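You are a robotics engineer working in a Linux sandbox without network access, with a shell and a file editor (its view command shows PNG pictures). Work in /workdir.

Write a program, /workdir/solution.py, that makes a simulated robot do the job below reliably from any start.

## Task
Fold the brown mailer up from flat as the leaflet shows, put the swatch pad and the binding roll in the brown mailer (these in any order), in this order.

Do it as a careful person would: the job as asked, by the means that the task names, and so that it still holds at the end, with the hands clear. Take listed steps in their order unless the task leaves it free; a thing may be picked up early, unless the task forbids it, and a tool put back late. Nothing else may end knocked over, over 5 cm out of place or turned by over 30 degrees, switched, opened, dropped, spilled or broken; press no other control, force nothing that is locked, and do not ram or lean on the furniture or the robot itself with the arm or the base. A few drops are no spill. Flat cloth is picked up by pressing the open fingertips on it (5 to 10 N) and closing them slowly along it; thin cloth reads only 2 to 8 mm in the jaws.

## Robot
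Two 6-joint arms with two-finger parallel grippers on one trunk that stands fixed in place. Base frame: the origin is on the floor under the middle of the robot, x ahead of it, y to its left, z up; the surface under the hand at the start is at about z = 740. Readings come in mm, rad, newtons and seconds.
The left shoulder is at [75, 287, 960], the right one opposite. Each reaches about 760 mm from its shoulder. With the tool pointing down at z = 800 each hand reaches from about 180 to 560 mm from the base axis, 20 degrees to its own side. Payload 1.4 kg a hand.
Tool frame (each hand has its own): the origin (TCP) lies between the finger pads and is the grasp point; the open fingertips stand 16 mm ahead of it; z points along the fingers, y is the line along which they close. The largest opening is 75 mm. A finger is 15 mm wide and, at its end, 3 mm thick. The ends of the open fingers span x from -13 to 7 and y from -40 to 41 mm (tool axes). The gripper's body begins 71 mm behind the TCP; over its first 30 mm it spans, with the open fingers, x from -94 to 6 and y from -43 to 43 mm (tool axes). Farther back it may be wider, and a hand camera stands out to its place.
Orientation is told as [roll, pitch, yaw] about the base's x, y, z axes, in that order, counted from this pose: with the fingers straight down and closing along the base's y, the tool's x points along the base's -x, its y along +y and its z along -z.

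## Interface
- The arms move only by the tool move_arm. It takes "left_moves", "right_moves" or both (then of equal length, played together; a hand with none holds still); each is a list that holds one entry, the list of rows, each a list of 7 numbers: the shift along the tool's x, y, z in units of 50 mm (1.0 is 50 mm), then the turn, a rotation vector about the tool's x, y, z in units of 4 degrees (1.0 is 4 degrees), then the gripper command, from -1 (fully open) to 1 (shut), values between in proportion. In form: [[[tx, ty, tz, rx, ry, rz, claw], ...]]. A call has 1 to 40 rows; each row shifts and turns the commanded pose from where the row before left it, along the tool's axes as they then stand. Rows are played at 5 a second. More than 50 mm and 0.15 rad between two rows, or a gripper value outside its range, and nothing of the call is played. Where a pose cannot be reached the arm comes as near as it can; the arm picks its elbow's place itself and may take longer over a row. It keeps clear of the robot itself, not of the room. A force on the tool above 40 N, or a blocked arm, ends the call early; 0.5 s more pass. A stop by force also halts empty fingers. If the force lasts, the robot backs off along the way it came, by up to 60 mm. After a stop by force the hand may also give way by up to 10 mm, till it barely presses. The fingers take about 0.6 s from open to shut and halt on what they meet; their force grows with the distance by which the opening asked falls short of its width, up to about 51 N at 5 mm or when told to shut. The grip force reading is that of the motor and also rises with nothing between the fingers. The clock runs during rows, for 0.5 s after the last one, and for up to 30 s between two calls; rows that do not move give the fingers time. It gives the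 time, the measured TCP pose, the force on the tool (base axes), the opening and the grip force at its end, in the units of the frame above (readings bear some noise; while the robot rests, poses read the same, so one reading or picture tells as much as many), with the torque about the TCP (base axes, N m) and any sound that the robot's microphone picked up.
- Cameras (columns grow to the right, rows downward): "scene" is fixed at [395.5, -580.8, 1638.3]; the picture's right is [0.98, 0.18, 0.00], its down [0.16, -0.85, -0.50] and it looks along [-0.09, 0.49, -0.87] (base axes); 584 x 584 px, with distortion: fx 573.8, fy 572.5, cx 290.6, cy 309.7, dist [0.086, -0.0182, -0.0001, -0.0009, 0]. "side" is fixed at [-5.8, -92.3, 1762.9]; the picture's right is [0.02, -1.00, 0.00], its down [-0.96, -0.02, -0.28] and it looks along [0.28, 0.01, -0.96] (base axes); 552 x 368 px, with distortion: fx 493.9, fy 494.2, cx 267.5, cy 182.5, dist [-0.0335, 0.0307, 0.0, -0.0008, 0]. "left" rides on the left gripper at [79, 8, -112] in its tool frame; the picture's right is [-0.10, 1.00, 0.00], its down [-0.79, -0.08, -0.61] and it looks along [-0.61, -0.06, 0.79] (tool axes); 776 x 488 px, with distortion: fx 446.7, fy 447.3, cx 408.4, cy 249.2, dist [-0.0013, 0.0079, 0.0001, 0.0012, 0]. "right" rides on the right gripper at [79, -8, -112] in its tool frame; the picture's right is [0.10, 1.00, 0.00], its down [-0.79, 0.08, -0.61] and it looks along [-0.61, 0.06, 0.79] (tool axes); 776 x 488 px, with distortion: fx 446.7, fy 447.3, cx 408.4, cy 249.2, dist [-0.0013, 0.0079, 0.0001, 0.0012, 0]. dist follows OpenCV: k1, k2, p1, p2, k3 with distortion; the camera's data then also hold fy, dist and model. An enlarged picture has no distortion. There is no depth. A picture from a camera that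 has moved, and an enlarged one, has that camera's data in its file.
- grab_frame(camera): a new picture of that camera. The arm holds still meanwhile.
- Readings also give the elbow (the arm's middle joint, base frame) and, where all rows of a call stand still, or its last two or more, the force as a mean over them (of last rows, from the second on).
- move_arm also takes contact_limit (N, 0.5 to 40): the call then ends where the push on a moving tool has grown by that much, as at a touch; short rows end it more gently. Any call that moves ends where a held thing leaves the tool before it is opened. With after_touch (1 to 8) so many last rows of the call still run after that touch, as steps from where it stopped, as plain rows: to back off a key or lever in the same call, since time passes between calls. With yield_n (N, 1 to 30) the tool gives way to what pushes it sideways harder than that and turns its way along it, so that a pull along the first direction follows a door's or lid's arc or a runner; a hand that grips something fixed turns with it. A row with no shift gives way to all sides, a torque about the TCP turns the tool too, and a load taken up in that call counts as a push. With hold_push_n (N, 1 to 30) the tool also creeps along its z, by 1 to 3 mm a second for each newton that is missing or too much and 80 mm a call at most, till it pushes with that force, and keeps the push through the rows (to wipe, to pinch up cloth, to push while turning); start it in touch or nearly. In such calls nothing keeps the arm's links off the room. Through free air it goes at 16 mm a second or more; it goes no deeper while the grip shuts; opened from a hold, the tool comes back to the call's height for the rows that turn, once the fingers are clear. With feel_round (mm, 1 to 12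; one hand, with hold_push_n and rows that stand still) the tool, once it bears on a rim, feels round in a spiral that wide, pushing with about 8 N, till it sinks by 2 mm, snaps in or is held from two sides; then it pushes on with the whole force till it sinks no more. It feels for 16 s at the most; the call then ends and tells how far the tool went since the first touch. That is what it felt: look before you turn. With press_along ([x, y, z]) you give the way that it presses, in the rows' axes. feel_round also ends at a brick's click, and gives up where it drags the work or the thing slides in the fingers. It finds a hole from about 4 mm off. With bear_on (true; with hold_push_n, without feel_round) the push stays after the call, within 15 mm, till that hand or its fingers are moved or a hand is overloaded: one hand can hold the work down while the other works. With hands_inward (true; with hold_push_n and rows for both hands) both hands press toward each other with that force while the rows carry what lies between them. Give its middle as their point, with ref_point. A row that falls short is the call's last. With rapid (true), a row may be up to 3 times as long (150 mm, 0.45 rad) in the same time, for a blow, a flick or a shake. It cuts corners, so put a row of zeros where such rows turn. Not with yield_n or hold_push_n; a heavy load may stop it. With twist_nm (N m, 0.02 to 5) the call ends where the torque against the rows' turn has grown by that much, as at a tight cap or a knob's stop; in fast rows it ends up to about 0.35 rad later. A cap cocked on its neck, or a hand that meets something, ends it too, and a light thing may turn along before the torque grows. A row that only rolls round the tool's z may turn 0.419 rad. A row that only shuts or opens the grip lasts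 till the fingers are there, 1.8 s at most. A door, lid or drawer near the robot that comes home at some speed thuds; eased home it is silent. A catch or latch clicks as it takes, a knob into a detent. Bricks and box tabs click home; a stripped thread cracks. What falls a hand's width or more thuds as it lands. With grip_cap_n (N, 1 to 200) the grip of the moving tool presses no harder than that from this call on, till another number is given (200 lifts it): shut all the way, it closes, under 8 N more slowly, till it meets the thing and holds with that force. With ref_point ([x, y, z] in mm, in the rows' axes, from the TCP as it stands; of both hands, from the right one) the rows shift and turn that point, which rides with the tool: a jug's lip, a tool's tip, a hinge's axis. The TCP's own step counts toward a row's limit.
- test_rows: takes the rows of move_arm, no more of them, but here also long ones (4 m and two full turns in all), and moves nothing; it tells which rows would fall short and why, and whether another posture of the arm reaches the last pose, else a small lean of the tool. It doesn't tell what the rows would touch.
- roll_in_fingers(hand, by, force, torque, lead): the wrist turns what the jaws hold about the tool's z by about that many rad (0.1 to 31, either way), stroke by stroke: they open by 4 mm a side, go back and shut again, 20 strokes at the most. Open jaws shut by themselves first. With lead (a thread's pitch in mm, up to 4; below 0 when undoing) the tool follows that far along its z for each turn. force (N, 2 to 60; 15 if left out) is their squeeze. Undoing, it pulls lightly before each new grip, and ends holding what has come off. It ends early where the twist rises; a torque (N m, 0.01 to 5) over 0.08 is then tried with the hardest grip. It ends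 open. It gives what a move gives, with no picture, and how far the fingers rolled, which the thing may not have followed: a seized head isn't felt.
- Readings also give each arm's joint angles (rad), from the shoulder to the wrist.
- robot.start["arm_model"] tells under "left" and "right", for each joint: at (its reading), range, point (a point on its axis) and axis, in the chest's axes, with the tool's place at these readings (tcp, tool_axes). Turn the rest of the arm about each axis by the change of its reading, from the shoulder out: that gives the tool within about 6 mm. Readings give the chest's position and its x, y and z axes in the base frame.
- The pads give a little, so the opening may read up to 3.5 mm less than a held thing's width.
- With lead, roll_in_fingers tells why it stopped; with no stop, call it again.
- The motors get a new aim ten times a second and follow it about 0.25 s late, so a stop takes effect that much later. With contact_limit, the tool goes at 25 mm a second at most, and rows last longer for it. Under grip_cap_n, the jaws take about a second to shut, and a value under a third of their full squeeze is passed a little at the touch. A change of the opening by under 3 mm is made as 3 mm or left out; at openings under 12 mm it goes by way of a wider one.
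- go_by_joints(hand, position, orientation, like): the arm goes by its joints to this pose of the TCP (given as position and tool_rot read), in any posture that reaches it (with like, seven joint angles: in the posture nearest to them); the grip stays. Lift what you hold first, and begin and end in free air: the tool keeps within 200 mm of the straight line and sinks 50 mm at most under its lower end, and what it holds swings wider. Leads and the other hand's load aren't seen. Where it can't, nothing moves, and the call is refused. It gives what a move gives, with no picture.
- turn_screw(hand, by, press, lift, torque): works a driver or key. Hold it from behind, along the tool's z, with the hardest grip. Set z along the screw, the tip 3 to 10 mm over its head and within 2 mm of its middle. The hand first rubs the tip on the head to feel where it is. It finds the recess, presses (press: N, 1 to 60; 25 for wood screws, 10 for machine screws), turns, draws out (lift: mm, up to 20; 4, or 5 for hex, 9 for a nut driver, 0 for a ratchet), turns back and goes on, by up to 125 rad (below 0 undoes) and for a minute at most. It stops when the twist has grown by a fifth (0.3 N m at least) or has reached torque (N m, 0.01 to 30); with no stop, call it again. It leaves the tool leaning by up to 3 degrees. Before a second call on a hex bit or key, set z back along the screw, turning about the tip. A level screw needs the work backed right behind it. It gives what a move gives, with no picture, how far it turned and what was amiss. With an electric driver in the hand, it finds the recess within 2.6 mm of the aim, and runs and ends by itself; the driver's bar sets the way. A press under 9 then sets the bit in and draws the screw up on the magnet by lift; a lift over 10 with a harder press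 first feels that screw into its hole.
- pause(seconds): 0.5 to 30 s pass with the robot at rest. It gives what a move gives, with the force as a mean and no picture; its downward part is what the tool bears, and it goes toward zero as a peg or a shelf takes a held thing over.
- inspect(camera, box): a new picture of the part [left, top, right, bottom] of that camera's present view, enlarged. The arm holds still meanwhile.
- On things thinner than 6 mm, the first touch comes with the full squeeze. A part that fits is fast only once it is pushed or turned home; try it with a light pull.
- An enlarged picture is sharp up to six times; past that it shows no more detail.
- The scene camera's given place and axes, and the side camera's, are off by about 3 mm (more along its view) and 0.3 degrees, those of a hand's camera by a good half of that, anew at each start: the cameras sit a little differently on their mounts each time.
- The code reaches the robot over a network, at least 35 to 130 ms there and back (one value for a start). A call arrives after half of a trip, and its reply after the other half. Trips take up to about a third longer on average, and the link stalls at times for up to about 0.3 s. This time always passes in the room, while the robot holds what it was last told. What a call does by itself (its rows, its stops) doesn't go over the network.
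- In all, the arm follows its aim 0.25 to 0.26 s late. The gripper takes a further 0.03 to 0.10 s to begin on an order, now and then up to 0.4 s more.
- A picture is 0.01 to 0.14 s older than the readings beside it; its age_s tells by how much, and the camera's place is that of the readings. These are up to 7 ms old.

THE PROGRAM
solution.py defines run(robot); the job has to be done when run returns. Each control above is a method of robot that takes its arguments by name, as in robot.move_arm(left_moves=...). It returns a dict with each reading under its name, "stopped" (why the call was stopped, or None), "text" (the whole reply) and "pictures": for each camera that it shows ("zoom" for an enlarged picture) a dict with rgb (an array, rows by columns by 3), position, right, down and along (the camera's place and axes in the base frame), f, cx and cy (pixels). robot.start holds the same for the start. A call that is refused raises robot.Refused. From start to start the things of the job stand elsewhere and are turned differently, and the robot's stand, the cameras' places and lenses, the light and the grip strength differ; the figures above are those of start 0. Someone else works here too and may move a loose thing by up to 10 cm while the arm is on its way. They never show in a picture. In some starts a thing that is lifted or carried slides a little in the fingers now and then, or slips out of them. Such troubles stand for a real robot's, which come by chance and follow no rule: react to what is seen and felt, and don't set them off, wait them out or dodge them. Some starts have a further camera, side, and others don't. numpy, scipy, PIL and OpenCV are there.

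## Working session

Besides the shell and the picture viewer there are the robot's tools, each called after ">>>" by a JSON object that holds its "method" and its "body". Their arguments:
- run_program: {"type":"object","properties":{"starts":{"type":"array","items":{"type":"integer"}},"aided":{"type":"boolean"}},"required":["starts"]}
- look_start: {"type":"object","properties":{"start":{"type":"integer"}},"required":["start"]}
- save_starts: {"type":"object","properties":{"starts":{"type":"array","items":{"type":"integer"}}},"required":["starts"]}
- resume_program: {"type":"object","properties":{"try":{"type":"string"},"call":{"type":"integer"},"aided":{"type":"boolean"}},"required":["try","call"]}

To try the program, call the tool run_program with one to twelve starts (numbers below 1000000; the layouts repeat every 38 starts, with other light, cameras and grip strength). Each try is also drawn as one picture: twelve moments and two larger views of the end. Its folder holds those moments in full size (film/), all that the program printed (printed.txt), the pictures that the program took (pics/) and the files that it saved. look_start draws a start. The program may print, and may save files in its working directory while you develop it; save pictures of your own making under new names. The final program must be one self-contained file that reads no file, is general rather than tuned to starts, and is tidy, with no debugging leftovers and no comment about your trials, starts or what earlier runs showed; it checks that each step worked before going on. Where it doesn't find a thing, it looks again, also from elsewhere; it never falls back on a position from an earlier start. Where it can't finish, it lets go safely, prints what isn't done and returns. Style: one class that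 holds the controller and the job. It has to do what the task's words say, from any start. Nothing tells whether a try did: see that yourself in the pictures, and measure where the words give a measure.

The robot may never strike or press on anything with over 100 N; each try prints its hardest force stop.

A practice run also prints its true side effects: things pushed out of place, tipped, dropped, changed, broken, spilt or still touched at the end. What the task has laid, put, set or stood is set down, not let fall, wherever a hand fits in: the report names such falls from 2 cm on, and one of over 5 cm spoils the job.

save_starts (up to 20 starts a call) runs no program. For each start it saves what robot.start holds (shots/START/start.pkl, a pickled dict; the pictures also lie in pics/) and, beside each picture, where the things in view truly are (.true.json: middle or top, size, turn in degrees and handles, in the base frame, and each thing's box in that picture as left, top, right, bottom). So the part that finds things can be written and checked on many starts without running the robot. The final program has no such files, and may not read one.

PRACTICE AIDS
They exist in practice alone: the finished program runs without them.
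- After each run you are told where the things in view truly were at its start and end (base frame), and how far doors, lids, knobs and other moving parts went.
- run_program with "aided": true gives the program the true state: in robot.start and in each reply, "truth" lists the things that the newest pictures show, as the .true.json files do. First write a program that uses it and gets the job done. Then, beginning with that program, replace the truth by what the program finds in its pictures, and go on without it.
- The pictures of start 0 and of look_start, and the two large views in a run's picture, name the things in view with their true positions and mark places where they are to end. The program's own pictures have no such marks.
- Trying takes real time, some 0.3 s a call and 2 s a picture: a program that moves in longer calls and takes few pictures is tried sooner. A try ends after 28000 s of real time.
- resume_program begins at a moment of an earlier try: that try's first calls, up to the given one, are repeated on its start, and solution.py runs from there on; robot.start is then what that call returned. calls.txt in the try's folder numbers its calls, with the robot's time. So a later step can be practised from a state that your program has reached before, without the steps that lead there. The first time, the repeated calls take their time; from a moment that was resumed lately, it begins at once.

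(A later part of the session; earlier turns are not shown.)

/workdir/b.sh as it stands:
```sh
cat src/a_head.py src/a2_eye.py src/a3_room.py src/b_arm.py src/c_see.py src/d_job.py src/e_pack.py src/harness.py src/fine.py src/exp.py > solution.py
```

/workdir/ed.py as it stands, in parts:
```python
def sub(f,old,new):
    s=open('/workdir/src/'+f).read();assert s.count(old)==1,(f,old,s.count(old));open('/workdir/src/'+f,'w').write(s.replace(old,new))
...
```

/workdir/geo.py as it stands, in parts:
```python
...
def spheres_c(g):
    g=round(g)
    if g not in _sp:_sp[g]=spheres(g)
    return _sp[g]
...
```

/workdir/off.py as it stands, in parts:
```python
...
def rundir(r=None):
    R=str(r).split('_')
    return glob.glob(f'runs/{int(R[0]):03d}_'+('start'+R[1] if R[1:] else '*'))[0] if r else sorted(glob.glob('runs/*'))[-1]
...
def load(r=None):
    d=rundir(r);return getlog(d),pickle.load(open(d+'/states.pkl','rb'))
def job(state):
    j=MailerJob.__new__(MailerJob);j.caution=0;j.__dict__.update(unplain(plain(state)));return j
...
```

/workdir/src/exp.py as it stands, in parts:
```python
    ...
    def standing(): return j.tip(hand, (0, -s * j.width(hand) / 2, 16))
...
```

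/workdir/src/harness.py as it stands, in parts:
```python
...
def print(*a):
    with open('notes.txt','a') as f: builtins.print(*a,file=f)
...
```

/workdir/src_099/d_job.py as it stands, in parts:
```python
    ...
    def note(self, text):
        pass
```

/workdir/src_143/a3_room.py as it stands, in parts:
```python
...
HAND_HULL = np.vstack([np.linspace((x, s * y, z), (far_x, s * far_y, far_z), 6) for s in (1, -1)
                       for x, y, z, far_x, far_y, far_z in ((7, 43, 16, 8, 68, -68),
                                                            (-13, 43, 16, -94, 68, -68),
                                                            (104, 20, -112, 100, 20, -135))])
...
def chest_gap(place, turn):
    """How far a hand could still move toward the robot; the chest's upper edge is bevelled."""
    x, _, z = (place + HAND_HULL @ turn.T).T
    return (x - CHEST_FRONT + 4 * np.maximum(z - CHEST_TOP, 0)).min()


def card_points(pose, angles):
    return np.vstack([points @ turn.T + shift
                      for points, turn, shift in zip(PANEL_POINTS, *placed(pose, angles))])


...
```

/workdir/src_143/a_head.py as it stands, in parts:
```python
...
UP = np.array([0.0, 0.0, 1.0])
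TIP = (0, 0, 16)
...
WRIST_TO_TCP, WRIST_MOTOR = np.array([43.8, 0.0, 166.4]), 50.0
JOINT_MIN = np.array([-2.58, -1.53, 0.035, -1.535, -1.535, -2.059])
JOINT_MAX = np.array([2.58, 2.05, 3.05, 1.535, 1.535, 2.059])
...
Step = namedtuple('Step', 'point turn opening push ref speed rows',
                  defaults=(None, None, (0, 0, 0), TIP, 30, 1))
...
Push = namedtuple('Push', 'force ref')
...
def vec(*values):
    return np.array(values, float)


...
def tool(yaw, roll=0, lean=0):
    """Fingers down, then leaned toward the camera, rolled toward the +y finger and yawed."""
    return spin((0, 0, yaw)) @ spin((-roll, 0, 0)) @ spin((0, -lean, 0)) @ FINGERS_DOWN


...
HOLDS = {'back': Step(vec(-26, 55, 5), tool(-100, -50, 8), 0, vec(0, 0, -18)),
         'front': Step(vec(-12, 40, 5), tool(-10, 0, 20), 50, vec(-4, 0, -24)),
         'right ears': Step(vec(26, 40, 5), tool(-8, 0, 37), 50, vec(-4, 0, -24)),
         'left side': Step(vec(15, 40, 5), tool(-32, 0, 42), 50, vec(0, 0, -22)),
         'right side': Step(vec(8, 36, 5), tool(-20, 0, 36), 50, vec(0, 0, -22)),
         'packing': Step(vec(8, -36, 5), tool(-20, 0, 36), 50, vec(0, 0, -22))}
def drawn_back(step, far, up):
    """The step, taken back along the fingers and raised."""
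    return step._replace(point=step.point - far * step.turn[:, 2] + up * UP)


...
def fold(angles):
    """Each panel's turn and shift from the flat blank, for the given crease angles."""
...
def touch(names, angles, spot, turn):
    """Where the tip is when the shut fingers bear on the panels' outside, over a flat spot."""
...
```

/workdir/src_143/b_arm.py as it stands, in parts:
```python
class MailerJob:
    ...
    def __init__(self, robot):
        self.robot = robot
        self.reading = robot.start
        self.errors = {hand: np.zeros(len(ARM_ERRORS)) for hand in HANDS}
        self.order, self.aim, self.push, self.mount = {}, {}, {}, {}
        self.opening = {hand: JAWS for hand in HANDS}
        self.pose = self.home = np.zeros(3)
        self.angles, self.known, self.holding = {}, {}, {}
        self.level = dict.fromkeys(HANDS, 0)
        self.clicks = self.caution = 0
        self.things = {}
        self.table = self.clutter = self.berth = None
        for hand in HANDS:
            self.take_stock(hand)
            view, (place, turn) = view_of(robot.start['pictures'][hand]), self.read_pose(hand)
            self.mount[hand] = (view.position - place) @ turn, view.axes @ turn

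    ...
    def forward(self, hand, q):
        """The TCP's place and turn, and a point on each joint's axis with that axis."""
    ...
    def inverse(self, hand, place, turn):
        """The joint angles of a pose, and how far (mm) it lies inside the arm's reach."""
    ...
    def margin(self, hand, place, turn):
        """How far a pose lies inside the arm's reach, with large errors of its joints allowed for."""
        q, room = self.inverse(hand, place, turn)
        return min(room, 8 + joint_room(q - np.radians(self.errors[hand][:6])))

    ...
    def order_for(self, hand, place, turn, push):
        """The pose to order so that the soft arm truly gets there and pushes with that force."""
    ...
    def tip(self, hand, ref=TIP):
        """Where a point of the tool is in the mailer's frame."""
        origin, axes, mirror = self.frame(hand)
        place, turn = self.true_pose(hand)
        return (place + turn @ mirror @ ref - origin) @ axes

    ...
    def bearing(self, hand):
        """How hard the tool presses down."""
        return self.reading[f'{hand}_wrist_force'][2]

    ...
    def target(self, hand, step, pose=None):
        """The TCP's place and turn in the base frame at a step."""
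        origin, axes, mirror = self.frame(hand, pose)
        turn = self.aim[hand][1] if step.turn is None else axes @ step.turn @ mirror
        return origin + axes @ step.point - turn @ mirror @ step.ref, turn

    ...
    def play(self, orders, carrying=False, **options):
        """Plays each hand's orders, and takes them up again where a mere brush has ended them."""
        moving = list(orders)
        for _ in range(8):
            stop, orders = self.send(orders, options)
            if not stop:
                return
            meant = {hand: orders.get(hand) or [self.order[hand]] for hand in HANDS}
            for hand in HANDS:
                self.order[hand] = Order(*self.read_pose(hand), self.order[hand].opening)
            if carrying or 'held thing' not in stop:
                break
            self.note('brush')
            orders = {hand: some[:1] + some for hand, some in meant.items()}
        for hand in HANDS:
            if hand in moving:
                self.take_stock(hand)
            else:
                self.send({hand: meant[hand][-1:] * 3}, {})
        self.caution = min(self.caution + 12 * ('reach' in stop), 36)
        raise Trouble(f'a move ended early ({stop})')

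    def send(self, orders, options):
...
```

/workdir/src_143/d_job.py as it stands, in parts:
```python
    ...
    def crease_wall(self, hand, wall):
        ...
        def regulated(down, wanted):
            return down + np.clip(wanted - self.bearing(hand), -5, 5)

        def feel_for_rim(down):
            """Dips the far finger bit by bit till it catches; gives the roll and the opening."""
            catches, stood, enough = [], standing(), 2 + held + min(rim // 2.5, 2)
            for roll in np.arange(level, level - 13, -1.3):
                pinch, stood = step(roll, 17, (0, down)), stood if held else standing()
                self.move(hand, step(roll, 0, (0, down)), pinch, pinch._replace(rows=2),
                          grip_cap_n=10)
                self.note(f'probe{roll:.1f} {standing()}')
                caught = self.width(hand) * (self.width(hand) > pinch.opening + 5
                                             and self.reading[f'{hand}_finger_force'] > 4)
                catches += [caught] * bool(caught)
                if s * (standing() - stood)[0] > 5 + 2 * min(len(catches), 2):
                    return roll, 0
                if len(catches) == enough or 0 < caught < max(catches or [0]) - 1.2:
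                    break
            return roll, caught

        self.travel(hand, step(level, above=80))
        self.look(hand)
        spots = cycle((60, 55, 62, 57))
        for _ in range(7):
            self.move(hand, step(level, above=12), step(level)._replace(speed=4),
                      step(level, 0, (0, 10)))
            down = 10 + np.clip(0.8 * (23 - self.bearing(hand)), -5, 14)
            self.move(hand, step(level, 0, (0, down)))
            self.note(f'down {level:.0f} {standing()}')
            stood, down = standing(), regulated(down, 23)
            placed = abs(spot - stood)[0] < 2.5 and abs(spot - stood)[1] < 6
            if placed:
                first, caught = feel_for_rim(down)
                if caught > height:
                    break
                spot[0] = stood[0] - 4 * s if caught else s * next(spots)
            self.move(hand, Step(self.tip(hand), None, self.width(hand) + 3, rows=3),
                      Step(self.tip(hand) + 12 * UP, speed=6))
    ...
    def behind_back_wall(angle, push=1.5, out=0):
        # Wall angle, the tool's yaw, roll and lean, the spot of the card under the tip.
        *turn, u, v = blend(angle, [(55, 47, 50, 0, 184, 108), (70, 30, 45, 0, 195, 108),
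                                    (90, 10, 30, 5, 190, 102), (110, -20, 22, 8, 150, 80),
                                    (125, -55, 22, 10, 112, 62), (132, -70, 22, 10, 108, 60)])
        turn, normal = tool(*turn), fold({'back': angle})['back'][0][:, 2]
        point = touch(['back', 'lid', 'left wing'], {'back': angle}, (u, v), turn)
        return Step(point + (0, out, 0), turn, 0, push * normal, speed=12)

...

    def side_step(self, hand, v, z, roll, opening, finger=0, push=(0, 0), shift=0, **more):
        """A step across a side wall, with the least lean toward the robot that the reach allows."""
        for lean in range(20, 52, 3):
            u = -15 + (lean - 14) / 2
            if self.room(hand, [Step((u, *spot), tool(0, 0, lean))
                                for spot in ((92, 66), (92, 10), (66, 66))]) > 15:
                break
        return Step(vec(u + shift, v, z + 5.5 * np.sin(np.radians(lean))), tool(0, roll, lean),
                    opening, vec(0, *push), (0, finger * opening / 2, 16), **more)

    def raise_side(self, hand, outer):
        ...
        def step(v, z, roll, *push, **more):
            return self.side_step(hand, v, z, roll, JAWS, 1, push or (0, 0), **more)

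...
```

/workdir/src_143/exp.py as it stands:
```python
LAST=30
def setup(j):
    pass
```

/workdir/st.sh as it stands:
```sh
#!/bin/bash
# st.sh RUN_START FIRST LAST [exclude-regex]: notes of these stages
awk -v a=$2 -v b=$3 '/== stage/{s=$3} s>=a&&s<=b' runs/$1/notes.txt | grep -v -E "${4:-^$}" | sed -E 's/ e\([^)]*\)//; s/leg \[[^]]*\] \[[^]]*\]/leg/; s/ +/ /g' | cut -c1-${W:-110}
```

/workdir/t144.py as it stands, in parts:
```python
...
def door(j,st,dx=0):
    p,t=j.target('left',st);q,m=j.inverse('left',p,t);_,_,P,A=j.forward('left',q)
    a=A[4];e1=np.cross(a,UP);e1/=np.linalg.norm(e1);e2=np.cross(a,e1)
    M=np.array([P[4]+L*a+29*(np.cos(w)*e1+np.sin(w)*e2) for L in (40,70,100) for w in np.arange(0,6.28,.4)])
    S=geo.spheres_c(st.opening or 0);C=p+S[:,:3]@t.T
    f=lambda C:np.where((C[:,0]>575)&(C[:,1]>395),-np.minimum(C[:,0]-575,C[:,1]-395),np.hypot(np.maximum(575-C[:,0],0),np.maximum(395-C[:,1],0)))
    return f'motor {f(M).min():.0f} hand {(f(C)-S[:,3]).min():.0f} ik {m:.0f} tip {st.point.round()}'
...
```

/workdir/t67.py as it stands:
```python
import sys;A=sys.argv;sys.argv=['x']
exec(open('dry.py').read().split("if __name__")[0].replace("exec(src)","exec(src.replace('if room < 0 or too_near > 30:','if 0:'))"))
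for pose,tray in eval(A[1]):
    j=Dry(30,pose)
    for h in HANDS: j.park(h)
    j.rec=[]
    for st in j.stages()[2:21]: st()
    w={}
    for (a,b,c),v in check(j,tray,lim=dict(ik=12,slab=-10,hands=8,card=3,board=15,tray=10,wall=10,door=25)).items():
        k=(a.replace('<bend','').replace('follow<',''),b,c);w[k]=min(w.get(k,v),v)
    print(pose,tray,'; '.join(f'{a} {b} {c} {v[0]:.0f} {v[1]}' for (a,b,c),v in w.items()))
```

```bash
cd /workdir; cat > t145.py <<'EOF'
exec(open('t144.py').read().split("if __name__")[0])
S=pickle.load(open(rundir('143_74')+'/states.pkl','rb'));j=job(S[12]);j.pose=vec(405,125,6)
def behind(angle,turn,u,v,out):
    turn=tool(*turn);point=touch(['back','lid','left wing'],{'back':angle},(u,v),turn);return Step(point+(0,out,0),turn,0)
for angle,opts in ((55,[((47,50,0),184,108),((47,50,10),184,108),((47,50,10),170,108),((55,55,10),176,108)]),(70,[((30,45,0),195,108),((30,45,10),195,108),((30,45,15),195,108),((30,45,20),195,108),((30,45,15),175,108),((30,52,15),175,108),((40,50,10),175,108),((35,50,15),170,105)]),(90,[((10,30,5),190,102),((10,30,12),190,102),((15,35,12),180,102)])):
  for t,u,v in opts:
    st=behind(angle,t,u,v,0);p,R=j.target('left',st);Sx=geo.spheres_c(0);C=p+Sx[:,:3]@R.T
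    tr=cKDTree(card_points(j.pose,{'back':angle}));d=tr.query(C)[0]-Sx[:,3];body=Sx[:,2]<-45
    T,sh=fold({'back':angle})['back'];tip=(st.point-sh)@T
    print(angle,t,u,v,'|',door(j,st)[:18],'|',door(j,behind(angle,t,u,v,48))[:26],'| body',d[body].min().round(),'tip behind',tip[2].round())
EOF
python3 t145.py
```

```text
55 (47, 50, 0) 184 108 | motor -3 hand 16 i | motor -5 hand -11 ik 139 t | body -5.0 tip behind -58.0
55 (47, 50, 10) 184 108 | motor 30 hand 35 i | motor 19 hand 0 ik 171 tip | body -5.0 tip behind -63.0
55 (47, 50, 10) 170 108 | motor 37 hand 41 i | motor 27 hand 7 ik 179 tip | body -4.0 tip behind -63.0
55 (55, 55, 10) 176 108 | motor 63 hand 48 i | motor 50 hand 18 ik 183 ti | body -5.0 tip behind -65.0
70 (30, 45, 0) 195 108 | motor -12 hand 25  | motor -15 hand 3 ik 104 ti | body 13.0 tip behind -32.0
70 (30, 45, 10) 195 108 | motor 9 hand 36 ik | motor 7 hand 11 ik 140 tip | body 6.0 tip behind -42.0
70 (30, 45, 15) 195 108 | motor 24 hand 40 i | motor 17 hand 14 ik 157 ti | body 2.0 tip behind -48.0
70 (30, 45, 20) 195 108 | motor 38 hand 44 i | motor 27 hand 17 ik 172 ti | body -2.0 tip behind -55.0
70 (30, 45, 15) 175 108 | motor 28 hand 43 i | motor 21 hand 18 ik 165 ti | body -8.0 tip behind -51.0
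70 (30, 52, 15) 175 108 | motor 32 hand 42 i | motor 32 hand 17 ik 171 ti | body -6.0 tip behind -53.0
70 (40, 50, 10) 175 108 | motor 38 hand 48 i | motor 35 hand 19 ik 181 ti | body -8.0 tip behind -54.0
70 (35, 50, 15) 170 105 | motor 46 hand 53 i | motor 40 hand 25 ik 189 ti | body -6.0 tip behind -54.0
90 (10, 30, 5) 190 102 | motor 27 hand 69 i | motor 2 hand 46 ik 103 tip | body 17.0 tip behind -16.0
90 (10, 30, 12) 190 102 | motor 39 hand 73 i | motor 17 hand 52 ik 128 ti | body 14.0 tip behind -22.0
90 (15, 35, 12) 180 102 | motor 35 hand 70 i | motor 23 hand 52 ik 143 ti | body 3.0 tip behind -28.0
```

```bash
cd /workdir; W=120 ./st.sh 143_start56 3 3 'probe|roll[0-9]' | head -32 | cut -c1-150; cat > t146.py <<'EOF'
exec(open('off.py').read())
S=pickle.load(open(rundir('143_56')+'/states.pkl','rb'));j=job(S[3]);print(j.pose,j.home,j.errors['right'][:6])
for pose in ((370,115,4),(385,115,4),(385,115,8),(417,130,10),(417,215,12),(417,65,7)):
    j.pose=vec(*pose);st=HOLDS['back'];p,t=j.target('right',st);q,m=j.inverse('right',p,t);print(pose,np.degrees(q).round(),round(m),round(j.margin('right',p,t)),round(chest_gap(p,t)))
print(np.degrees(JOINT_MIN),np.degrees(JOINT_MAX))
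EOF
python3 t146.py
```

```text
== stage 3 at 269.7
[283] hold: r(-21,50,7) F(1,-2,7) g0/34 
[284] hold: r(-23,48,6) F(3,-1,12) g0/33 
[285] hold: r(-23,49,4) F(-2,1,20) g0/34 
[286] look35 n196 a0.97 back:0/-0: l(-72,220,151) F(-1,-1,0) g74/0 
[290] look36 n80 a0.92 : l(87,113,87) F(-3,2,1) g68/0 
[294] down 3 [ 55.3 116.2 7.4]: l(89,116,9) F(2,-2,24) g68/0 
[306] roll-3 [ 59.2 116. 6.8]: l(90,116,6) F(9,-1,28) g61/13 
[320] TROUBLE the rim of the back wall slips off the finger: l(68,115,91) F(0,1,-2) g74/0 
[332] look37 n227 a0.97 : l(-66,222,150) F(1,1,0) g74/0 
[344] hold: r(-23,51,7) F(1,1,8) g0/33 
[345] hold: r(-23,50,6) F(1,-1,14) g0/33 
[346] hold: r(-24,50,5) F(0,1,18) g0/33 
[347] look38 n201 a0.96 back:-0/0: l(-71,220,151) F(2,1,-1) g74/0 
[351] look39 n80 a0.89 : l(86,114,86) F(-2,2,0) g68/0 
[355] down 2 [ 55.3 116.2 7.4]: l(89,116,9) F(1,-1,23) g68/0 
[368] roll-3 [ 59.9 115.3 6.8]: l(90,115,6) F(6,-1,28) g60/10 
[381] TROUBLE the rim of the back wall slips off the finger: l(65,114,90) F(1,0,0) g75/0 
[393] look40 n161 a0.97 : r(-66,218,149) F(1,-1,0) g0/34 
[405] hold: r(-23,50,7) F(1,-2,8) g0/33 
[408] TROUBLE a move ended early (right hand out of reach, approached as far as the arm can): r(-26,52,3) F(1,1,12) g0/3
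[415] true: r(-67,226,135) F(-1,1,-1) g0/33 M[-6 -3 0] 
[416] look41 n222 a0.97 : l(-66,223,150) F(0,1,-1) g75/0 
[430] TROUBLE a move ended early (right hand out of reach, approached as far as the arm can): r(-24,54,6) F(-1,1,3) g0/3
[437] true: r(-68,219,147) F(1,-1,-1) g0/34 
[438] look42 n163 a0.97 : r(-69,220,149) F(0,0,0) g0/34 
[452] TROUBLE a move ended early (right hand out of reach, approached as far as the arm can): r(-25,52,5) F(1,-1,4) g0/3
[459] true: r(-69,223,143) F(-1,1,-1) g0/34 
[461] look43 n230 a0.97 : l(-70,221,149) F(1,-1,0) g75/0 
[474] TROUBLE a move ended early (right hand out of reach, approached as far as the arm can): r(-26,54,5) F(1,-1,4) g0/3
[481] true: r(-68,224,141) F(0,1,-1) g0/34 M[-3 -1 0] 
[483] look44 n163 a0.97 : r(-68,219,150) F(-1,1,0) g0/34 
[381.3 117.5   4. ] [384.6 115.4   4.1] [-0.8  0.8  0.1  0.1  2.8  1. ]
(370, 115, 4) [ 67.  45. 122. -29. -31.  53.] 185 185 52
(385, 115, 4) [ 65.  46. 120. -29. -30.  55.] 190 190 67
(385, 115, 8) [ 63.  45. 123. -33. -26.  59.] 181 181 68
(417, 130, 10) [ 59.  48. 116. -31. -22.  64.] 189 189 101
(417, 215, 12) [ 64.  57.  94. -17. -24.  62.] 121 121 102
(417, 65, 7) [ 55.  43. 130. -40. -21.  65.] 157 157 100
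[-147.8  -87.7    2.   -87.9  -87.9 -118. ] [147.8 117.5 174.8  87.9  87.9 118. ]
```

```bash
cd /workdir; cat > t146.py <<'EOF'
exec(open('off.py').read())
def show_(j,tag,h=0,push=0):
    st=HOLDS['back'];p,t=j.target('right',drawn_back(st,0,h));o=j.order_for('right',p,t,Push(-push*UP,vec(*TIP)));q,m=j.inverse('right',*o);P=j.forward('right',q)[2]
    print(tag,j.pose.round(),'flange',P[4].round(),'wrist',P[3].round(),'elbow',P[2].round(),round(chest_gap(*o)))
L,S=load('143_56');j=job(S[3])
for i in (35,38,40,41,42,43,44,45):
    j.pose=L[i+1]['pose'];show_(j,i,0,0);show_(j,i,0,14)
for r in ('143_74','124_0','136_8','124_28','141_56'):
    S=pickle.load(open(rundir(r)+'/states.pkl','rb'))
    for k in (3,5): j=job(S[k]);show_(j,r,0,14)
EOF
python3 t146.py
```

```text
35 [381. 117.   4.] flange [209.  51. 870.] wrist [190.   5. 925.] elbow [ 142. -108. 1145.] 61
35 [381. 117.   4.] flange [205.  40. 856.] wrist [188.   2. 917.] elbow [ 143. -105. 1141.] 40
38 [377. 114.   4.] flange [205.  48. 870.] wrist [186.   2. 925.] elbow [ 140. -109. 1146.] 57
38 [377. 114.   4.] flange [201.  37. 856.] wrist [185.  -1. 917.] elbow [ 141. -106. 1143.] 35
40 [373. 112.   4.] flange [202.  46. 870.] wrist [183.  -0. 925.] elbow [ 138. -110. 1148.] 54
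40 [373. 112.   4.] flange [198.  35. 856.] wrist [182.  -3. 917.] elbow [ 140. -106. 1144.] 32
41 [369. 109.   4.] flange [198.  42. 870.] wrist [179.  -4. 925.] elbow [ 136. -111. 1149.] 49
41 [369. 109.   4.] flange [194.  31. 857.] wrist [178.  -7. 918.] elbow [ 138. -107. 1146.] 28
42 [368. 109.   4.] flange [197.  42. 870.] wrist [178.  -4. 925.] elbow [ 136. -111. 1150.] 48
42 [368. 109.   4.] flange [192.  32. 857.] wrist [177.  -7. 918.] elbow [ 137. -107. 1146.] 27
43 [368. 108.   4.] flange [197.  41. 870.] wrist [179.  -5. 925.] elbow [ 136. -111. 1150.] 48
43 [368. 108.   4.] flange [193.  30. 857.] wrist [177.  -8. 918.] elbow [ 137. -108. 1146.] 27
44 [366. 107.   4.] flange [195.  40. 870.] wrist [176.  -7. 925.] elbow [ 135. -112. 1151.] 46
44 [366. 107.   4.] flange [190.  29. 857.] wrist [175. -10. 918.] elbow [ 136. -108. 1147.] 25
45 [366. 106.   4.] flange [195.  39. 870.] wrist [177.  -7. 925.] elbow [ 135. -112. 1151.] 47
45 [366. 106.   4.] flange [191.  28. 857.] wrist [176. -10. 918.] elbow [ 136. -108. 1147.] 25
143_74 [378. 125.   8.] flange [229.  31. 849.] wrist [210.  -6. 910.] elbow [ 159. -107. 1136.] 54
143_74 [377. 125.   8.] flange [228.  33. 849.] wrist [209.  -4. 910.] elbow [ 158. -106. 1135.] 53
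124_0 [387. 125.   6.] flange [215.  37. 855.] wrist [197.  -2. 915.] elbow [ 149. -106. 1140.] 39
124_0 [385. 125.   6.] flange [213.  37. 855.] wrist [195.  -3. 915.] elbow [ 148. -106. 1140.] 38
136_8 [388. 127.   8.] flange [225.  31. 847.] wrist [206.  -7. 908.] elbow [ 157. -105. 1135.] 50Traceback (most recent call last):
  File "/workdir/t146.py", line 10, in <module>
    for k in (3,5): j=job(S[k]);show_(j,r,0,14)
                          ~^^^
KeyError: 5
```

```bash
cd /workdir; cat > e.py <<'EOF'
from ed import *
sub('a3_room.py',"    x, _, z = (place + HAND_HULL @ turn.T).T\n","    x, _, z = np.vstack([place + HAND_HULL @ turn.T, place - turn @ WRIST_TO_TCP - (44, 0, 0)]).T\n")
sub('d_job.py',"[(55, 47, 50, 0, 184, 108), (70, 30, 45, 0, 195, 108),\n                                    (90, 10, 30, 5, 190, 102),","[(55, 47, 50, 7, 184, 108), (70, 33, 47, 11, 190, 108),\n                                    (90, 10, 30, 9, 190, 102),")
sub('b_arm.py',"self.clicks = self.caution = 0","self.clicks = self.caution = self.ease = 0")
sub('b_arm.py',"        self.caution = min(self.caution + 12 * ('reach' in stop), 36)\n","        self.caution = min(self.caution + 12 * ('reach' in stop), 36)\n        self.ease = min(self.ease + 2.5 * ('force' in stop), 7.5)\n")
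sub('d_job.py',"""            down = 10 + np.clip(0.8 * (23 - self.bearing(hand)), -5, 14)
""","""            down = 10 + np.clip(0.8 * (22 - self.ease - self.bearing(hand)), -6, 14)
""")
sub('d_job.py',"regulated(down, 23)","regulated(down, 22 - self.ease)")
sub('d_job.py',"""                self.note(f'probe{roll:.1f} {standing()}')
""","""                self.note(f'probe{roll:.1f} {standing()}')
                down -= max(self.bearing(hand) - 26 + self.ease, 0)
""")
EOF
python3 e.py; printf 'LAST=30\ndef setup(j):\n    pass\n' > src/exp.py; sh b.sh; for s in 57 70 71; do W=110 ./st.sh 143_start$s 19 19 'hold|true' | head -24 | cut -c1-120; done
```

```text
== stage 19 at 1067.7
[1068] look89 n184 a0.99 Ro:0/0: r(-70,216,150) F(-1,0,0) g74/0 M[-2 1 0] 
[1071] look90 n54 a1.00 : r(-12,186,102) F(2,0,1) g74/0 
[1080] rim 1.8: r(-12,189,14) F(-2,11,11) g75/4 
[1082] rim 2.7: r(-12,190,14) F(-2,12,11) g75/3 
[1083] rim 3.4: r(-12,190,14) F(-3,12,10) g75/3 
[1084] rim 4.1: r(-12,190,14) F(-2,11,9) g75/3 
[1085] lift4: r(-13,189,15) F(-1,9,-1) g75/3 
[1086] lift12: r(-13,188,24) F(0,8,-1) g75/4 Ri=3 Rt=4 Ro=2 
[1087] lift22: r(-13,186,34) F(-1,7,-1) g75/3 Ri=7 Rt=8 
[1088] lift31: r(-14,182,44) F(-4,8,2) g75/3 Ri=12 Rt=13 
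[1089] lift38: r(-14,162,54) F(-1,0,-1) g74/0 Ri=-1 Rt=0 Ro=1 
[1090] lift43: r(-12,153,60) F(-1,0,0) g74/0 
[1095] held: r(-11,152,60) F(1,-1,-1) g74/0 
[1096] free: r(-12,215,61) F(-1,0,0) g74/0 
[1105] under 2.3: r(-13,180,33) F(1,0,-1) g74/0 
[1110] up: r(-12,74,106) F(-2,0,0) g74/0 
[1120] look91 n172 a0.99 Ro:-2/0: r(-71,221,149) F(1,1,-2) g74/0 
[1120] TROUBLE the crease of the right outer panel does not stay folded: r(-71,221,149) F(1,1,-2) g74/0 
[1129] look92 n212 a0.97 : l(-54,211,151) F(-1,0,0) g50/0 M[-2 2 0] 
[1140] look93 n181 a0.98 Ro:-2/0: r(-76,219,150) F(3,0,0) g74/0 
[1143] look94 n43 a1.00 : r(-13,187,101) F(2,-1,-1) g74/0 
[1152] rim 1.7: r(-12,192,13) F(-3,12,14) g75/4 
[1154] rim 3.0: r(-12,190,14) F(0,10,9) g75/3 
== stage 19 at 1240.3
[1241] look76 n193 a0.99 Ro:-0/0: r(-70,215,149) F(3,-2,1) g75/0 
[1244] look77 n40 a0.97 : r(-3,191,100) F(2,-1,0) g75/0 
[1256] rim -3.0: r(-7,189,7) F(1,10,8) g75/0 
[1256] lift4: r(-6,187,11) F(0,7,-1) g75/0 
[1258] lift12: r(-6,187,18) F(0,7,-1) g75/0 Ro=2 Rt=2 Ri=2 
[1258] lift22: r(-6,185,28) F(0,7,0) g75/0 Rt=6 Ri=6 
[1260] lift31: r(-7,183,36) F(0,7,1) g75/0 Rt=10 Ri=10 
[1260] lift38: r(-7,179,43) F(-1,7,0) g75/0 Rt=14 Ri=14 
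[1262] lift43: r(-7,174,49) F(-2,6,0) g75/0 Rt=22 Ri=16 
[1262] lift47: r(-5,147,62) F(-1,1,0) g75/0 Ro=0 Rt=4 Ri=-0 
[1267] held: r(-2,144,65) F(-1,1,0) g75/0 
[1269] free: r(-4,215,61) F(1,-1,0) g75/0 
[1279] under -6.3: r(-5,180,27) F(-1,1,1) g75/0 
[1283] up: r(-4,73,99) F(-2,2,0) g75/0 
[1294] look78 n190 a0.99 Ro:-2/0: r(-70,217,151) F(-3,3,-1) g75/0 
[1294] TROUBLE the crease of the right outer panel does not stay folded: r(-70,217,151) F(-3,3,-1) g75/0 
[1304] look79 n214 a0.98 : l(-62,219,150) F(-2,0,0) g50/0 
[1314] look80 n193 a0.99 Ro:-2/0: r(-72,219,149) F(-4,3,-1) g75/0 
[1317] look81 n42 a0.97 : r(-7,190,100) F(2,-2,1) g75/0 
[1327] rim -3.0: r(-7,188,7) F(2,10,7) g75/0 
[1328] lift4: r(-6,187,12) F(0,7,-2) g75/0 
[1329] lift12: r(-6,186,19) F(0,8,-1) g75/0 Rt=9 Ri=4 
[1330] lift22: r(-6,183,28) F(-1,7,1) g75/0 Rt=14 Ri=8 
== stage 19 at 1043.8
[1045] look70 n195 a0.99 Ro:0/0: r(-70,219,151) F(-1,0,0) g75/0 M[-2 1 0] 
[1048] look71 n52 a0.97 : r(-9,190,101) F(4,-2,-1) g75/0 
[1060] rim -1.6: r(-14,180,12) F(-1,11,7) g75/1 
[1061] lift4: r(-13,182,12) F(0,6,-2) g75/1 
[1062] lift12: r(-13,183,21) F(-1,5,-1) g75/1 Ro=3 Rt=2 Ri=2 
[1063] lift22: r(-12,181,30) F(-2,7,0) g75/2 Rt=6 Ri=5 
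[1064] lift31: r(-13,178,41) F(-2,7,-1) g75/1 Ro=6 Rt=10 Ri=9 
[1065] lift38: r(-13,175,47) F(0,6,1) g75/1 Rt=12 Ri=12 
[1066] lift43: r(-13,173,50) F(-1,6,1) g75/1 Rt=14 Ri=14 
[1067] lift47: r(-11,151,59) F(0,0,-2) g75/0 Ro=0 Rt=3 Ri=-1 
[1072] held: r(-10,148,61) F(0,0,-1) g75/0 
[1073] free: r(-8,217,62) F(-3,0,0) g75/0 
[1084] under -0.9: r(-11,180,34) F(-1,0,0) g75/0 
[1089] up: r(-8,74,105) F(-2,1,0) g75/0 
[1099] look72 n189 a0.99 Ro:-2/0: r(-71,219,151) F(-3,1,-1) g75/0 
[1099] TROUBLE the crease of the right outer panel does not stay folded: r(-71,219,151) F(-3,1,-1) g75/0 
[1109] look73 n214 a0.97 : l(-59,214,150) F(-1,0,1) g50/0 
[1120] look74 n197 a0.97 Ro:-2/0: r(-75,219,150) F(4,-2,1) g75/0 
[1123] look75 n46 a0.97 : r(-11,188,101) F(-1,1,0) g75/0 
[1135] rim -1.5: r(-14,179,11) F(-2,9,6) g75/1 
[1136] lift4: r(-13,181,13) F(-3,7,0) g75/1 Rt=5 
[1137] lift12: r(-13,180,21) F(-2,6,0) g75/1 Rt=9 Ri=4 
[1138] lift22: r(-13,179,31) F(-1,4,0) g75/1 Ro=3 Rt=11 Ri=6 
```

```bash
cd /workdir; grep -c "outer panel does not" runs/1[234]*_start*/notes.txt | awk -F'[/_:]' '{a[$2]+=$5>0;n[$2]++} END{for(k in a) if(n[k]>3) print k,a[k],n[k]}' | sort -n; cat > e.py <<'EOF'
from ed import *
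sub('d_job.py',"finger=0, push=(0, 0), shift=0, **more):","finger=0, push=(0, 0), shift=0, least=20, **more):")
sub('d_job.py',"for lean in range(20, 52, 3):","for lean in range(least, 52, 3):")
sub('d_job.py',"JAWS, 1, push or (0, 0), **more)","JAWS, 1, push or (0, 0), least=14, **more)")
EOF
python3 e.py; sh b.sh; python3 t67.py "[((400,126,6),(289,-385)),((417,215,12),(389,-235)),((417,65,8),(389,-435))]" | tr ';' '\n'
```

```text
120 1 6
123 1 8
124 1 8
134 3 10
141 0 12
143 4 10
(400, 126, 6) (289, -385) lift_lid<touch_up l door -10 [199,163,116]F
 land<land l door -10 [200,163,105]M
 push_back_wall<raise_back_wall l door -5 [186,156,61]F
 leave_back_wall<raise_back_wall l door 16 [137,168,112]M
 fold_ear<touch_up r board -3 [112,-127,41]M
 fold_ear r board -0 [105,-134,41]M
 push_back_wall<square_back_wall l door 18 [146,155,107]F
 leave_back_wall<square_back_wall l door 16 [137,168,112]M
(417, 215, 12) (389, -235) fold_ear<touch_up r tray 5 [-103,-138,17]M
 fold_ear r tray 4 [-84,-147,20]M
(417, 65, 8) (389, -435) 
```

```bash
cd /workdir; cp -r src src_146; tail -3 solution.py
```

```text
LAST=30
def setup(j):
    pass
```

>>> {"method": "run_program", "body": {"starts": [55,114,122,132,142,112,119,125,127,107], "aided": true}}

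```text
start 55: the program ran to its end; ended at 1842 s after 1052 calls; force stops 4, the hardest at 40 N; side effects: none; picture: runs/146_start55/film.png
truly, at the start (base frame, mm): brown mailer middle [307.0, 242.0, 741.0], turned -98.0 degrees; swatch pad middle [428.0, 17.0, 752.0], turned 171.0 degrees; brown mailer inside top [311.0, 241.0, 743.0], turned -98.0 degrees; binding roll middle [340.0, -98.0, 756.0], turned -48.0 degrees; brown mailer left outer wall middle [325.0, 373.0, 741.0], turned to 0.0 degrees (shut 90.0, open 0.0); brown mailer left wall top middle [330.0, 405.0, 741.0], turned to 0.0 degrees (shut 90.0, open 0.0); brown mailer left inner wall middle [334.0, 436.0, 741.0], turned to 0.0 degrees (shut 90.0, open 0.0); brown mailer left back ear middle [416.0, 356.0, 741.0], turned to 0.0 degrees (shut 90.0, open 0.0); brown mailer left front ear middle [234.0, 382.0, 741.0], turned to -0.0 degrees (shut 90.0, open 0.0); tray middle [389.0, -285.0, 767.0], turned -90.0 degrees; brown mailer back wall middle [399.0, 229.0, 741.0], turned to -0.0 degrees (shut 90.0, open 0.0); brown mailer front wall middle [215.0, 255.0, 741.0], turned to 0.0 degrees (shut 90.0, open 0.0); brown mailer left lid wing middle [507.0, 328.0, 741.0], turned to 0.0 degrees (shut 90.0, open 0.0); brown mailer lid middle [489.0, 216.0, 741.0], turned to -0.0 degrees (shut 90.0, open 0.0); green tag middle [555.0, -470.0, 780.0], turned -90.0 degrees; cloth middle [380.0, -629.0, 741.0], its own corners [[245.0, -442.0, 741.0], [246.0, -802.0, 742.0], [506.0, -811.0, 741.0], [505.0, -451.0, 741.0]], 100% lying open
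truly, at the end (base frame, mm): brown mailer middle [411.0, 123.0, 741.0], turned -80.0 degrees; swatch pad middle [417.0, 90.0, 755.0], turned -171.0 degrees; brown mailer inside top [414.0, 123.0, 743.0], turned -80.0 degrees; binding roll middle [392.0, 166.0, 759.0], turned -93.0 degrees; brown mailer right lid wing middle [498.0, 23.0, 864.0], turned to -0.7 degrees (shut 90.0, open 0.0); brown mailer right wall top middle [428.0, 24.0, 800.0], turned to 88.8 degrees (shut 90.0, open 0.0); brown mailer right outer wall middle [429.0, 21.0, 771.0], turned to 89.5 degrees (shut 90.0, open 0.0); brown mailer right front ear middle [393.0, 18.0, 770.0], turned to 89.6 degrees (shut 90.0, open 0.0); brown mailer right inner wall middle [427.0, 28.0, 771.0], turned to 90.5 degrees (shut 90.0, open 0.0); brown mailer right back ear middle [463.0, 30.0, 769.0], turned to 89.6 degrees (shut 90.0, open 0.0); brown mailer tuck flap middle [483.0, 136.0, 949.0], turned to -0.6 degrees (shut 90.0, open 0.0); brown mailer lid middle [478.0, 135.0, 862.0], turned to -3.3 degrees (shut 90.0, open 0.0); brown mailer front wall middle [347.0, 111.0, 770.0], turned to 89.2 degrees (shut 90.0, open 0.0); brown mailer left lid wing middle [456.0, 246.0, 864.0], turned to 5.8 degrees (shut 90.0, open 0.0); brown mailer left wall top middle [393.0, 221.0, 800.0], turned to 90.2 degrees (shut 90.0, open 0.0); brown mailer back wall middle [474.0, 134.0, 771.0], turned to 89.7 degrees (shut 90.0, open 0.0)
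truly, parts that move: brown mailer left outer wall turns from 90 (shut) to 0 (open) degrees: 0 at the start, 0 to 91.2 on the way, 89.5 at the end; brown mailer left wall top turns from 90 (shut) to 0 (open) degrees: 0 at the start, -0.1 to 99 on the way, 90.2 at the end; brown mailer left inner wall turns from 90 (shut) to 0 (open) degrees: 0 at the start, -0.1 to 111.3 on the way, 89.1 at the end; brown mailer left back ear turns from 90 (shut) to 0 (open) degrees: 0 at the start, -63.7 to 153.8 on the way, 89.6 at the end; brown mailer left front ear turns from 90 (shut) to 0 (open) degrees: -0 at the start, -19.6 to 160.1 on the way, 89.6 at the end; brown mailer back wall turns from 90 (shut) to 0 (open) degrees: -0 at the start, -0.2 to 156.3 on the way, 89.7 at the end; brown mailer front wall turns from 90 (shut) to 0 (open) degrees: 0 at the start, 0 to 143.3 on the way, 89.2 at the end; brown mailer left lid wing turns from 90 (shut) to 0 (open) degrees: 0 at the start, -0.1 to 13.3 on the way, 5.8 at the end

start 114: the program ran to its end; ended at 1252 s after 695 calls; force stops 0; side effects: none; picture: runs/146_start114/film.png
truly, at the start (base frame, mm): brown mailer middle [264.0, 113.0, 741.0], turned -97.0 degrees; swatch pad middle [365.0, -191.0, 752.0], turned 107.0 degrees; brown mailer inside top [268.0, 113.0, 743.0], turned -97.0 degrees; binding roll middle [258.0, -192.0, 756.0], turned -101.0 degrees; brown mailer right inner wall middle [240.0, -82.0, 741.0], turned to 0.0 degrees (shut 90.0, open 0.0); brown mailer right wall top middle [244.0, -51.0, 741.0], turned to 0.0 degrees (shut 90.0, open 0.0); brown mailer right back ear middle [340.0, -25.0, 741.0], turned to 0.0 degrees (shut 90.0, open 0.0); brown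 mailer back wall middle [356.0, 102.0, 741.0], turned to -0.0 degrees (shut 90.0, open 0.0); brown mailer right outer wall middle [248.0, -18.0, 741.0], turned to 0.0 degrees (shut 90.0, open 0.0); brown mailer left back ear middle [370.0, 230.0, 741.0], turned to 0.0 degrees (shut 90.0, open 0.0); brown mailer left outer wall middle [279.0, 245.0, 741.0], turned to 0.0 degrees (shut 90.0, open 0.0); brown mailer right lid wing middle [435.0, -22.0, 741.0], turned to 0.0 degrees (shut 90.0, open 0.0); brown mailer front wall middle [172.0, 124.0, 741.0], turned to 0.0 degrees (shut 90.0, open 0.0); brown mailer lid middle [447.0, 91.0, 741.0], turned to -0.0 degrees (shut 90.0, open 0.0); brown mailer left wall top middle [283.0, 277.0, 741.0], turned to 0.0 degrees (shut 90.0, open 0.0); brown mailer right front ear middle [157.0, -4.0, 741.0], turned to -0.0 degrees (shut 90.0, open 0.0)
truly, at the end (base frame, mm): brown mailer middle [407.0, 81.0, 741.0], turned -86.0 degrees; swatch pad middle [418.0, 59.0, 755.0], turned 5.0 degrees; brown mailer inside top [411.0, 82.0, 743.0], turned -86.0 degrees; binding roll middle [394.0, 135.0, 759.0], turned -99.0 degrees; brown mailer right lid wing middle [480.0, -28.0, 864.0], turned to 0.0 degrees (shut 90.0, open 0.0); brown mailer right wall top middle [413.0, -19.0, 800.0], turned to 89.5 degrees (shut 90.0, open 0.0); brown mailer right outer wall middle [414.0, -22.0, 771.0], turned to 89.5 degrees (shut 90.0, open 0.0); brown mailer right inner wall middle [413.0, -15.0, 771.0], turned to 89.8 degrees (shut 90.0, open 0.0); brown mailer right back ear middle [449.0, -16.0, 770.0], turned to 89.6 degrees (shut 90.0, open 0.0); brown mailer tuck flap middle [473.0, 86.0, 950.0], turned to -0.0 degrees (shut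 90.0, open 0.0); brown mailer lid middle [472.0, 86.0, 862.0], turned to -0.0 degrees (shut 90.0, open 0.0); brown mailer front wall middle [343.0, 77.0, 770.0], turned to 89.2 degrees (shut 90.0, open 0.0); brown mailer left lid wing middle [465.0, 199.0, 864.0], turned to 1.2 degrees (shut 90.0, open 0.0); brown mailer back wall middle [471.0, 86.0, 771.0], turned to 89.4 degrees (shut 90.0, open 0.0); brown mailer left wall top middle [401.0, 181.0, 799.0], turned to 92.2 degrees (shut 90.0, open 0.0); brown mailer left front ear middle [365.0, 179.0, 770.0], turned to 89.6 degrees (shut 90.0, open 0.0)
truly, parts that move: brown mailer right inner wall turns from 90 (shut) to 0 (open) degrees: 0 at the start, -0.1 to 109.9 on the way, 89.8 at the end; brown mailer right wall top turns from 90 (shut) to 0 (open) degrees: 0 at the start, -0.1 to 100.4 on the way, 89.5 at the end; brown mailer right back ear turns from 90 (shut) to 0 (open) degrees: 0 at the start, -47.5 to 150.9 on the way, 89.6 at the end; brown mailer back wall turns from 90 (shut) to 0 (open) degrees: -0 at the start, -0.1 to 151.5 on the way, 89.4 at the end; brown mailer right outer wall turns from 90 (shut) to 0 (open) degrees: 0 at the start, 0 to 90.5 on the way, 89.5 at the end; brown mailer left back ear turns from 90 (shut) to 0 (open) degrees: 0 at the start, -47.5 to 156.8 on the way, 89.6 at the end; brown mailer left outer wall turns from 90 (shut) to 0 (open) degrees: 0 at the start, 0 to 90.7 on the way, 89.5 at the end; brown mailer right lid wing turns from 90 (shut) to 0 (open) degrees: 0 at the start, 0 to 0.1 on the way, 0 at the end

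start 122: the program ran to its end; ended at 1891 s after 1193 calls; force stops 0; side effects: none; picture: runs/146_start122/film.png
truly, at the start (base frame, mm): brown mailer middle [382.0, 163.0, 741.0], turned -110.0 degrees; swatch pad middle [409.0, -99.0, 752.0], turned -134.0 degrees; brown mailer inside top [386.0, 161.0, 743.0], turned -110.0 degrees; binding roll middle [238.0, -174.0, 756.0], turned 121.0 degrees; brown mailer front wall middle [295.0, 195.0, 741.0], turned to 0.0 degrees (shut 90.0, open 0.0); brown mailer back wall middle [469.0, 130.0, 741.0], turned to -0.0 degrees (shut 90.0, open 0.0); brown mailer right outer wall middle [336.0, 38.0, 741.0], turned to 0.0 degrees (shut 90.0, open 0.0); brown mailer left outer wall middle [428.0, 287.0, 741.0], turned to 0.0 degrees (shut 90.0, open 0.0); brown mailer right front ear middle [251.0, 74.0, 741.0], turned to -0.0 degrees (shut 90.0, open 0.0); brown mailer left front ear middle [340.0, 315.0, 741.0], turned to -0.0 degrees (shut 90.0, open 0.0); brown mailer right wall top middle [325.0, 8.0, 741.0], turned to 0.0 degrees (shut 90.0, open 0.0); tray middle [289.0, -385.0, 767.0], turned -90.0 degrees; brown mailer right back ear middle [424.0, 10.0, 741.0], turned to 0.0 degrees (shut 90.0, open 0.0); brown mailer left wall top middle [439.0, 317.0, 741.0], turned to -0.0 degrees (shut 90.0, open 0.0); brown mailer left back ear middle [512.0, 251.0, 741.0], turned to 0.0 degrees (shut 90.0, open 0.0); brown mailer right inner wall middle [314.0, -22.0, 741.0], turned to 0.0 degrees (shut 90.0, open 0.0)
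truly, at the end (base frame, mm): brown mailer middle [385.0, 128.0, 741.0], turned -79.0 degrees; swatch pad middle [394.0, 97.0, 755.0], turned -170.0 degrees; brown mailer inside top [389.0, 129.0, 743.0], turned -79.0 degrees; binding roll middle [370.0, 172.0, 759.0], turned 120.0 degrees; brown mailer right lid wing middle [471.0, 29.0, 864.0], turned to -1.1 degrees (shut 90.0, open 0.0); brown mailer right wall top middle [403.0, 30.0, 799.0], turned to 93.4 degrees (shut 90.0, open 0.0); brown mailer right outer wall middle [404.0, 26.0, 771.0], turned to 89.5 degrees (shut 90.0, open 0.0); brown mailer right front ear middle [368.0, 23.0, 770.0], turned to 89.6 degrees (shut 90.0, open 0.0); brown mailer right inner wall middle [403.0, 33.0, 771.0], turned to 85.9 degrees (shut 90.0, open 0.0); brown mailer right back ear middle [438.0, 36.0, 770.0], turned to 89.6 degrees (shut 90.0, open 0.0); brown mailer tuck flap middle [452.0, 141.0, 950.0], turned to -0.1 degrees (shut 90.0, open 0.0); brown mailer lid middle [450.0, 140.0, 862.0], turned to -1.0 degrees (shut 90.0, open 0.0); brown mailer front wall middle [322.0, 116.0, 770.0], turned to 89.2 degrees (shut 90.0, open 0.0); brown mailer left lid wing middle [428.0, 251.0, 864.0], turned to 4.2 degrees (shut 90.0, open 0.0); brown mailer back wall middle [448.0, 140.0, 771.0], turned to 89.5 degrees (shut 90.0, open 0.0); brown mailer left wall top middle [367.0, 227.0, 799.0], turned to 91.8 degrees (shut 90.0, open 0.0)
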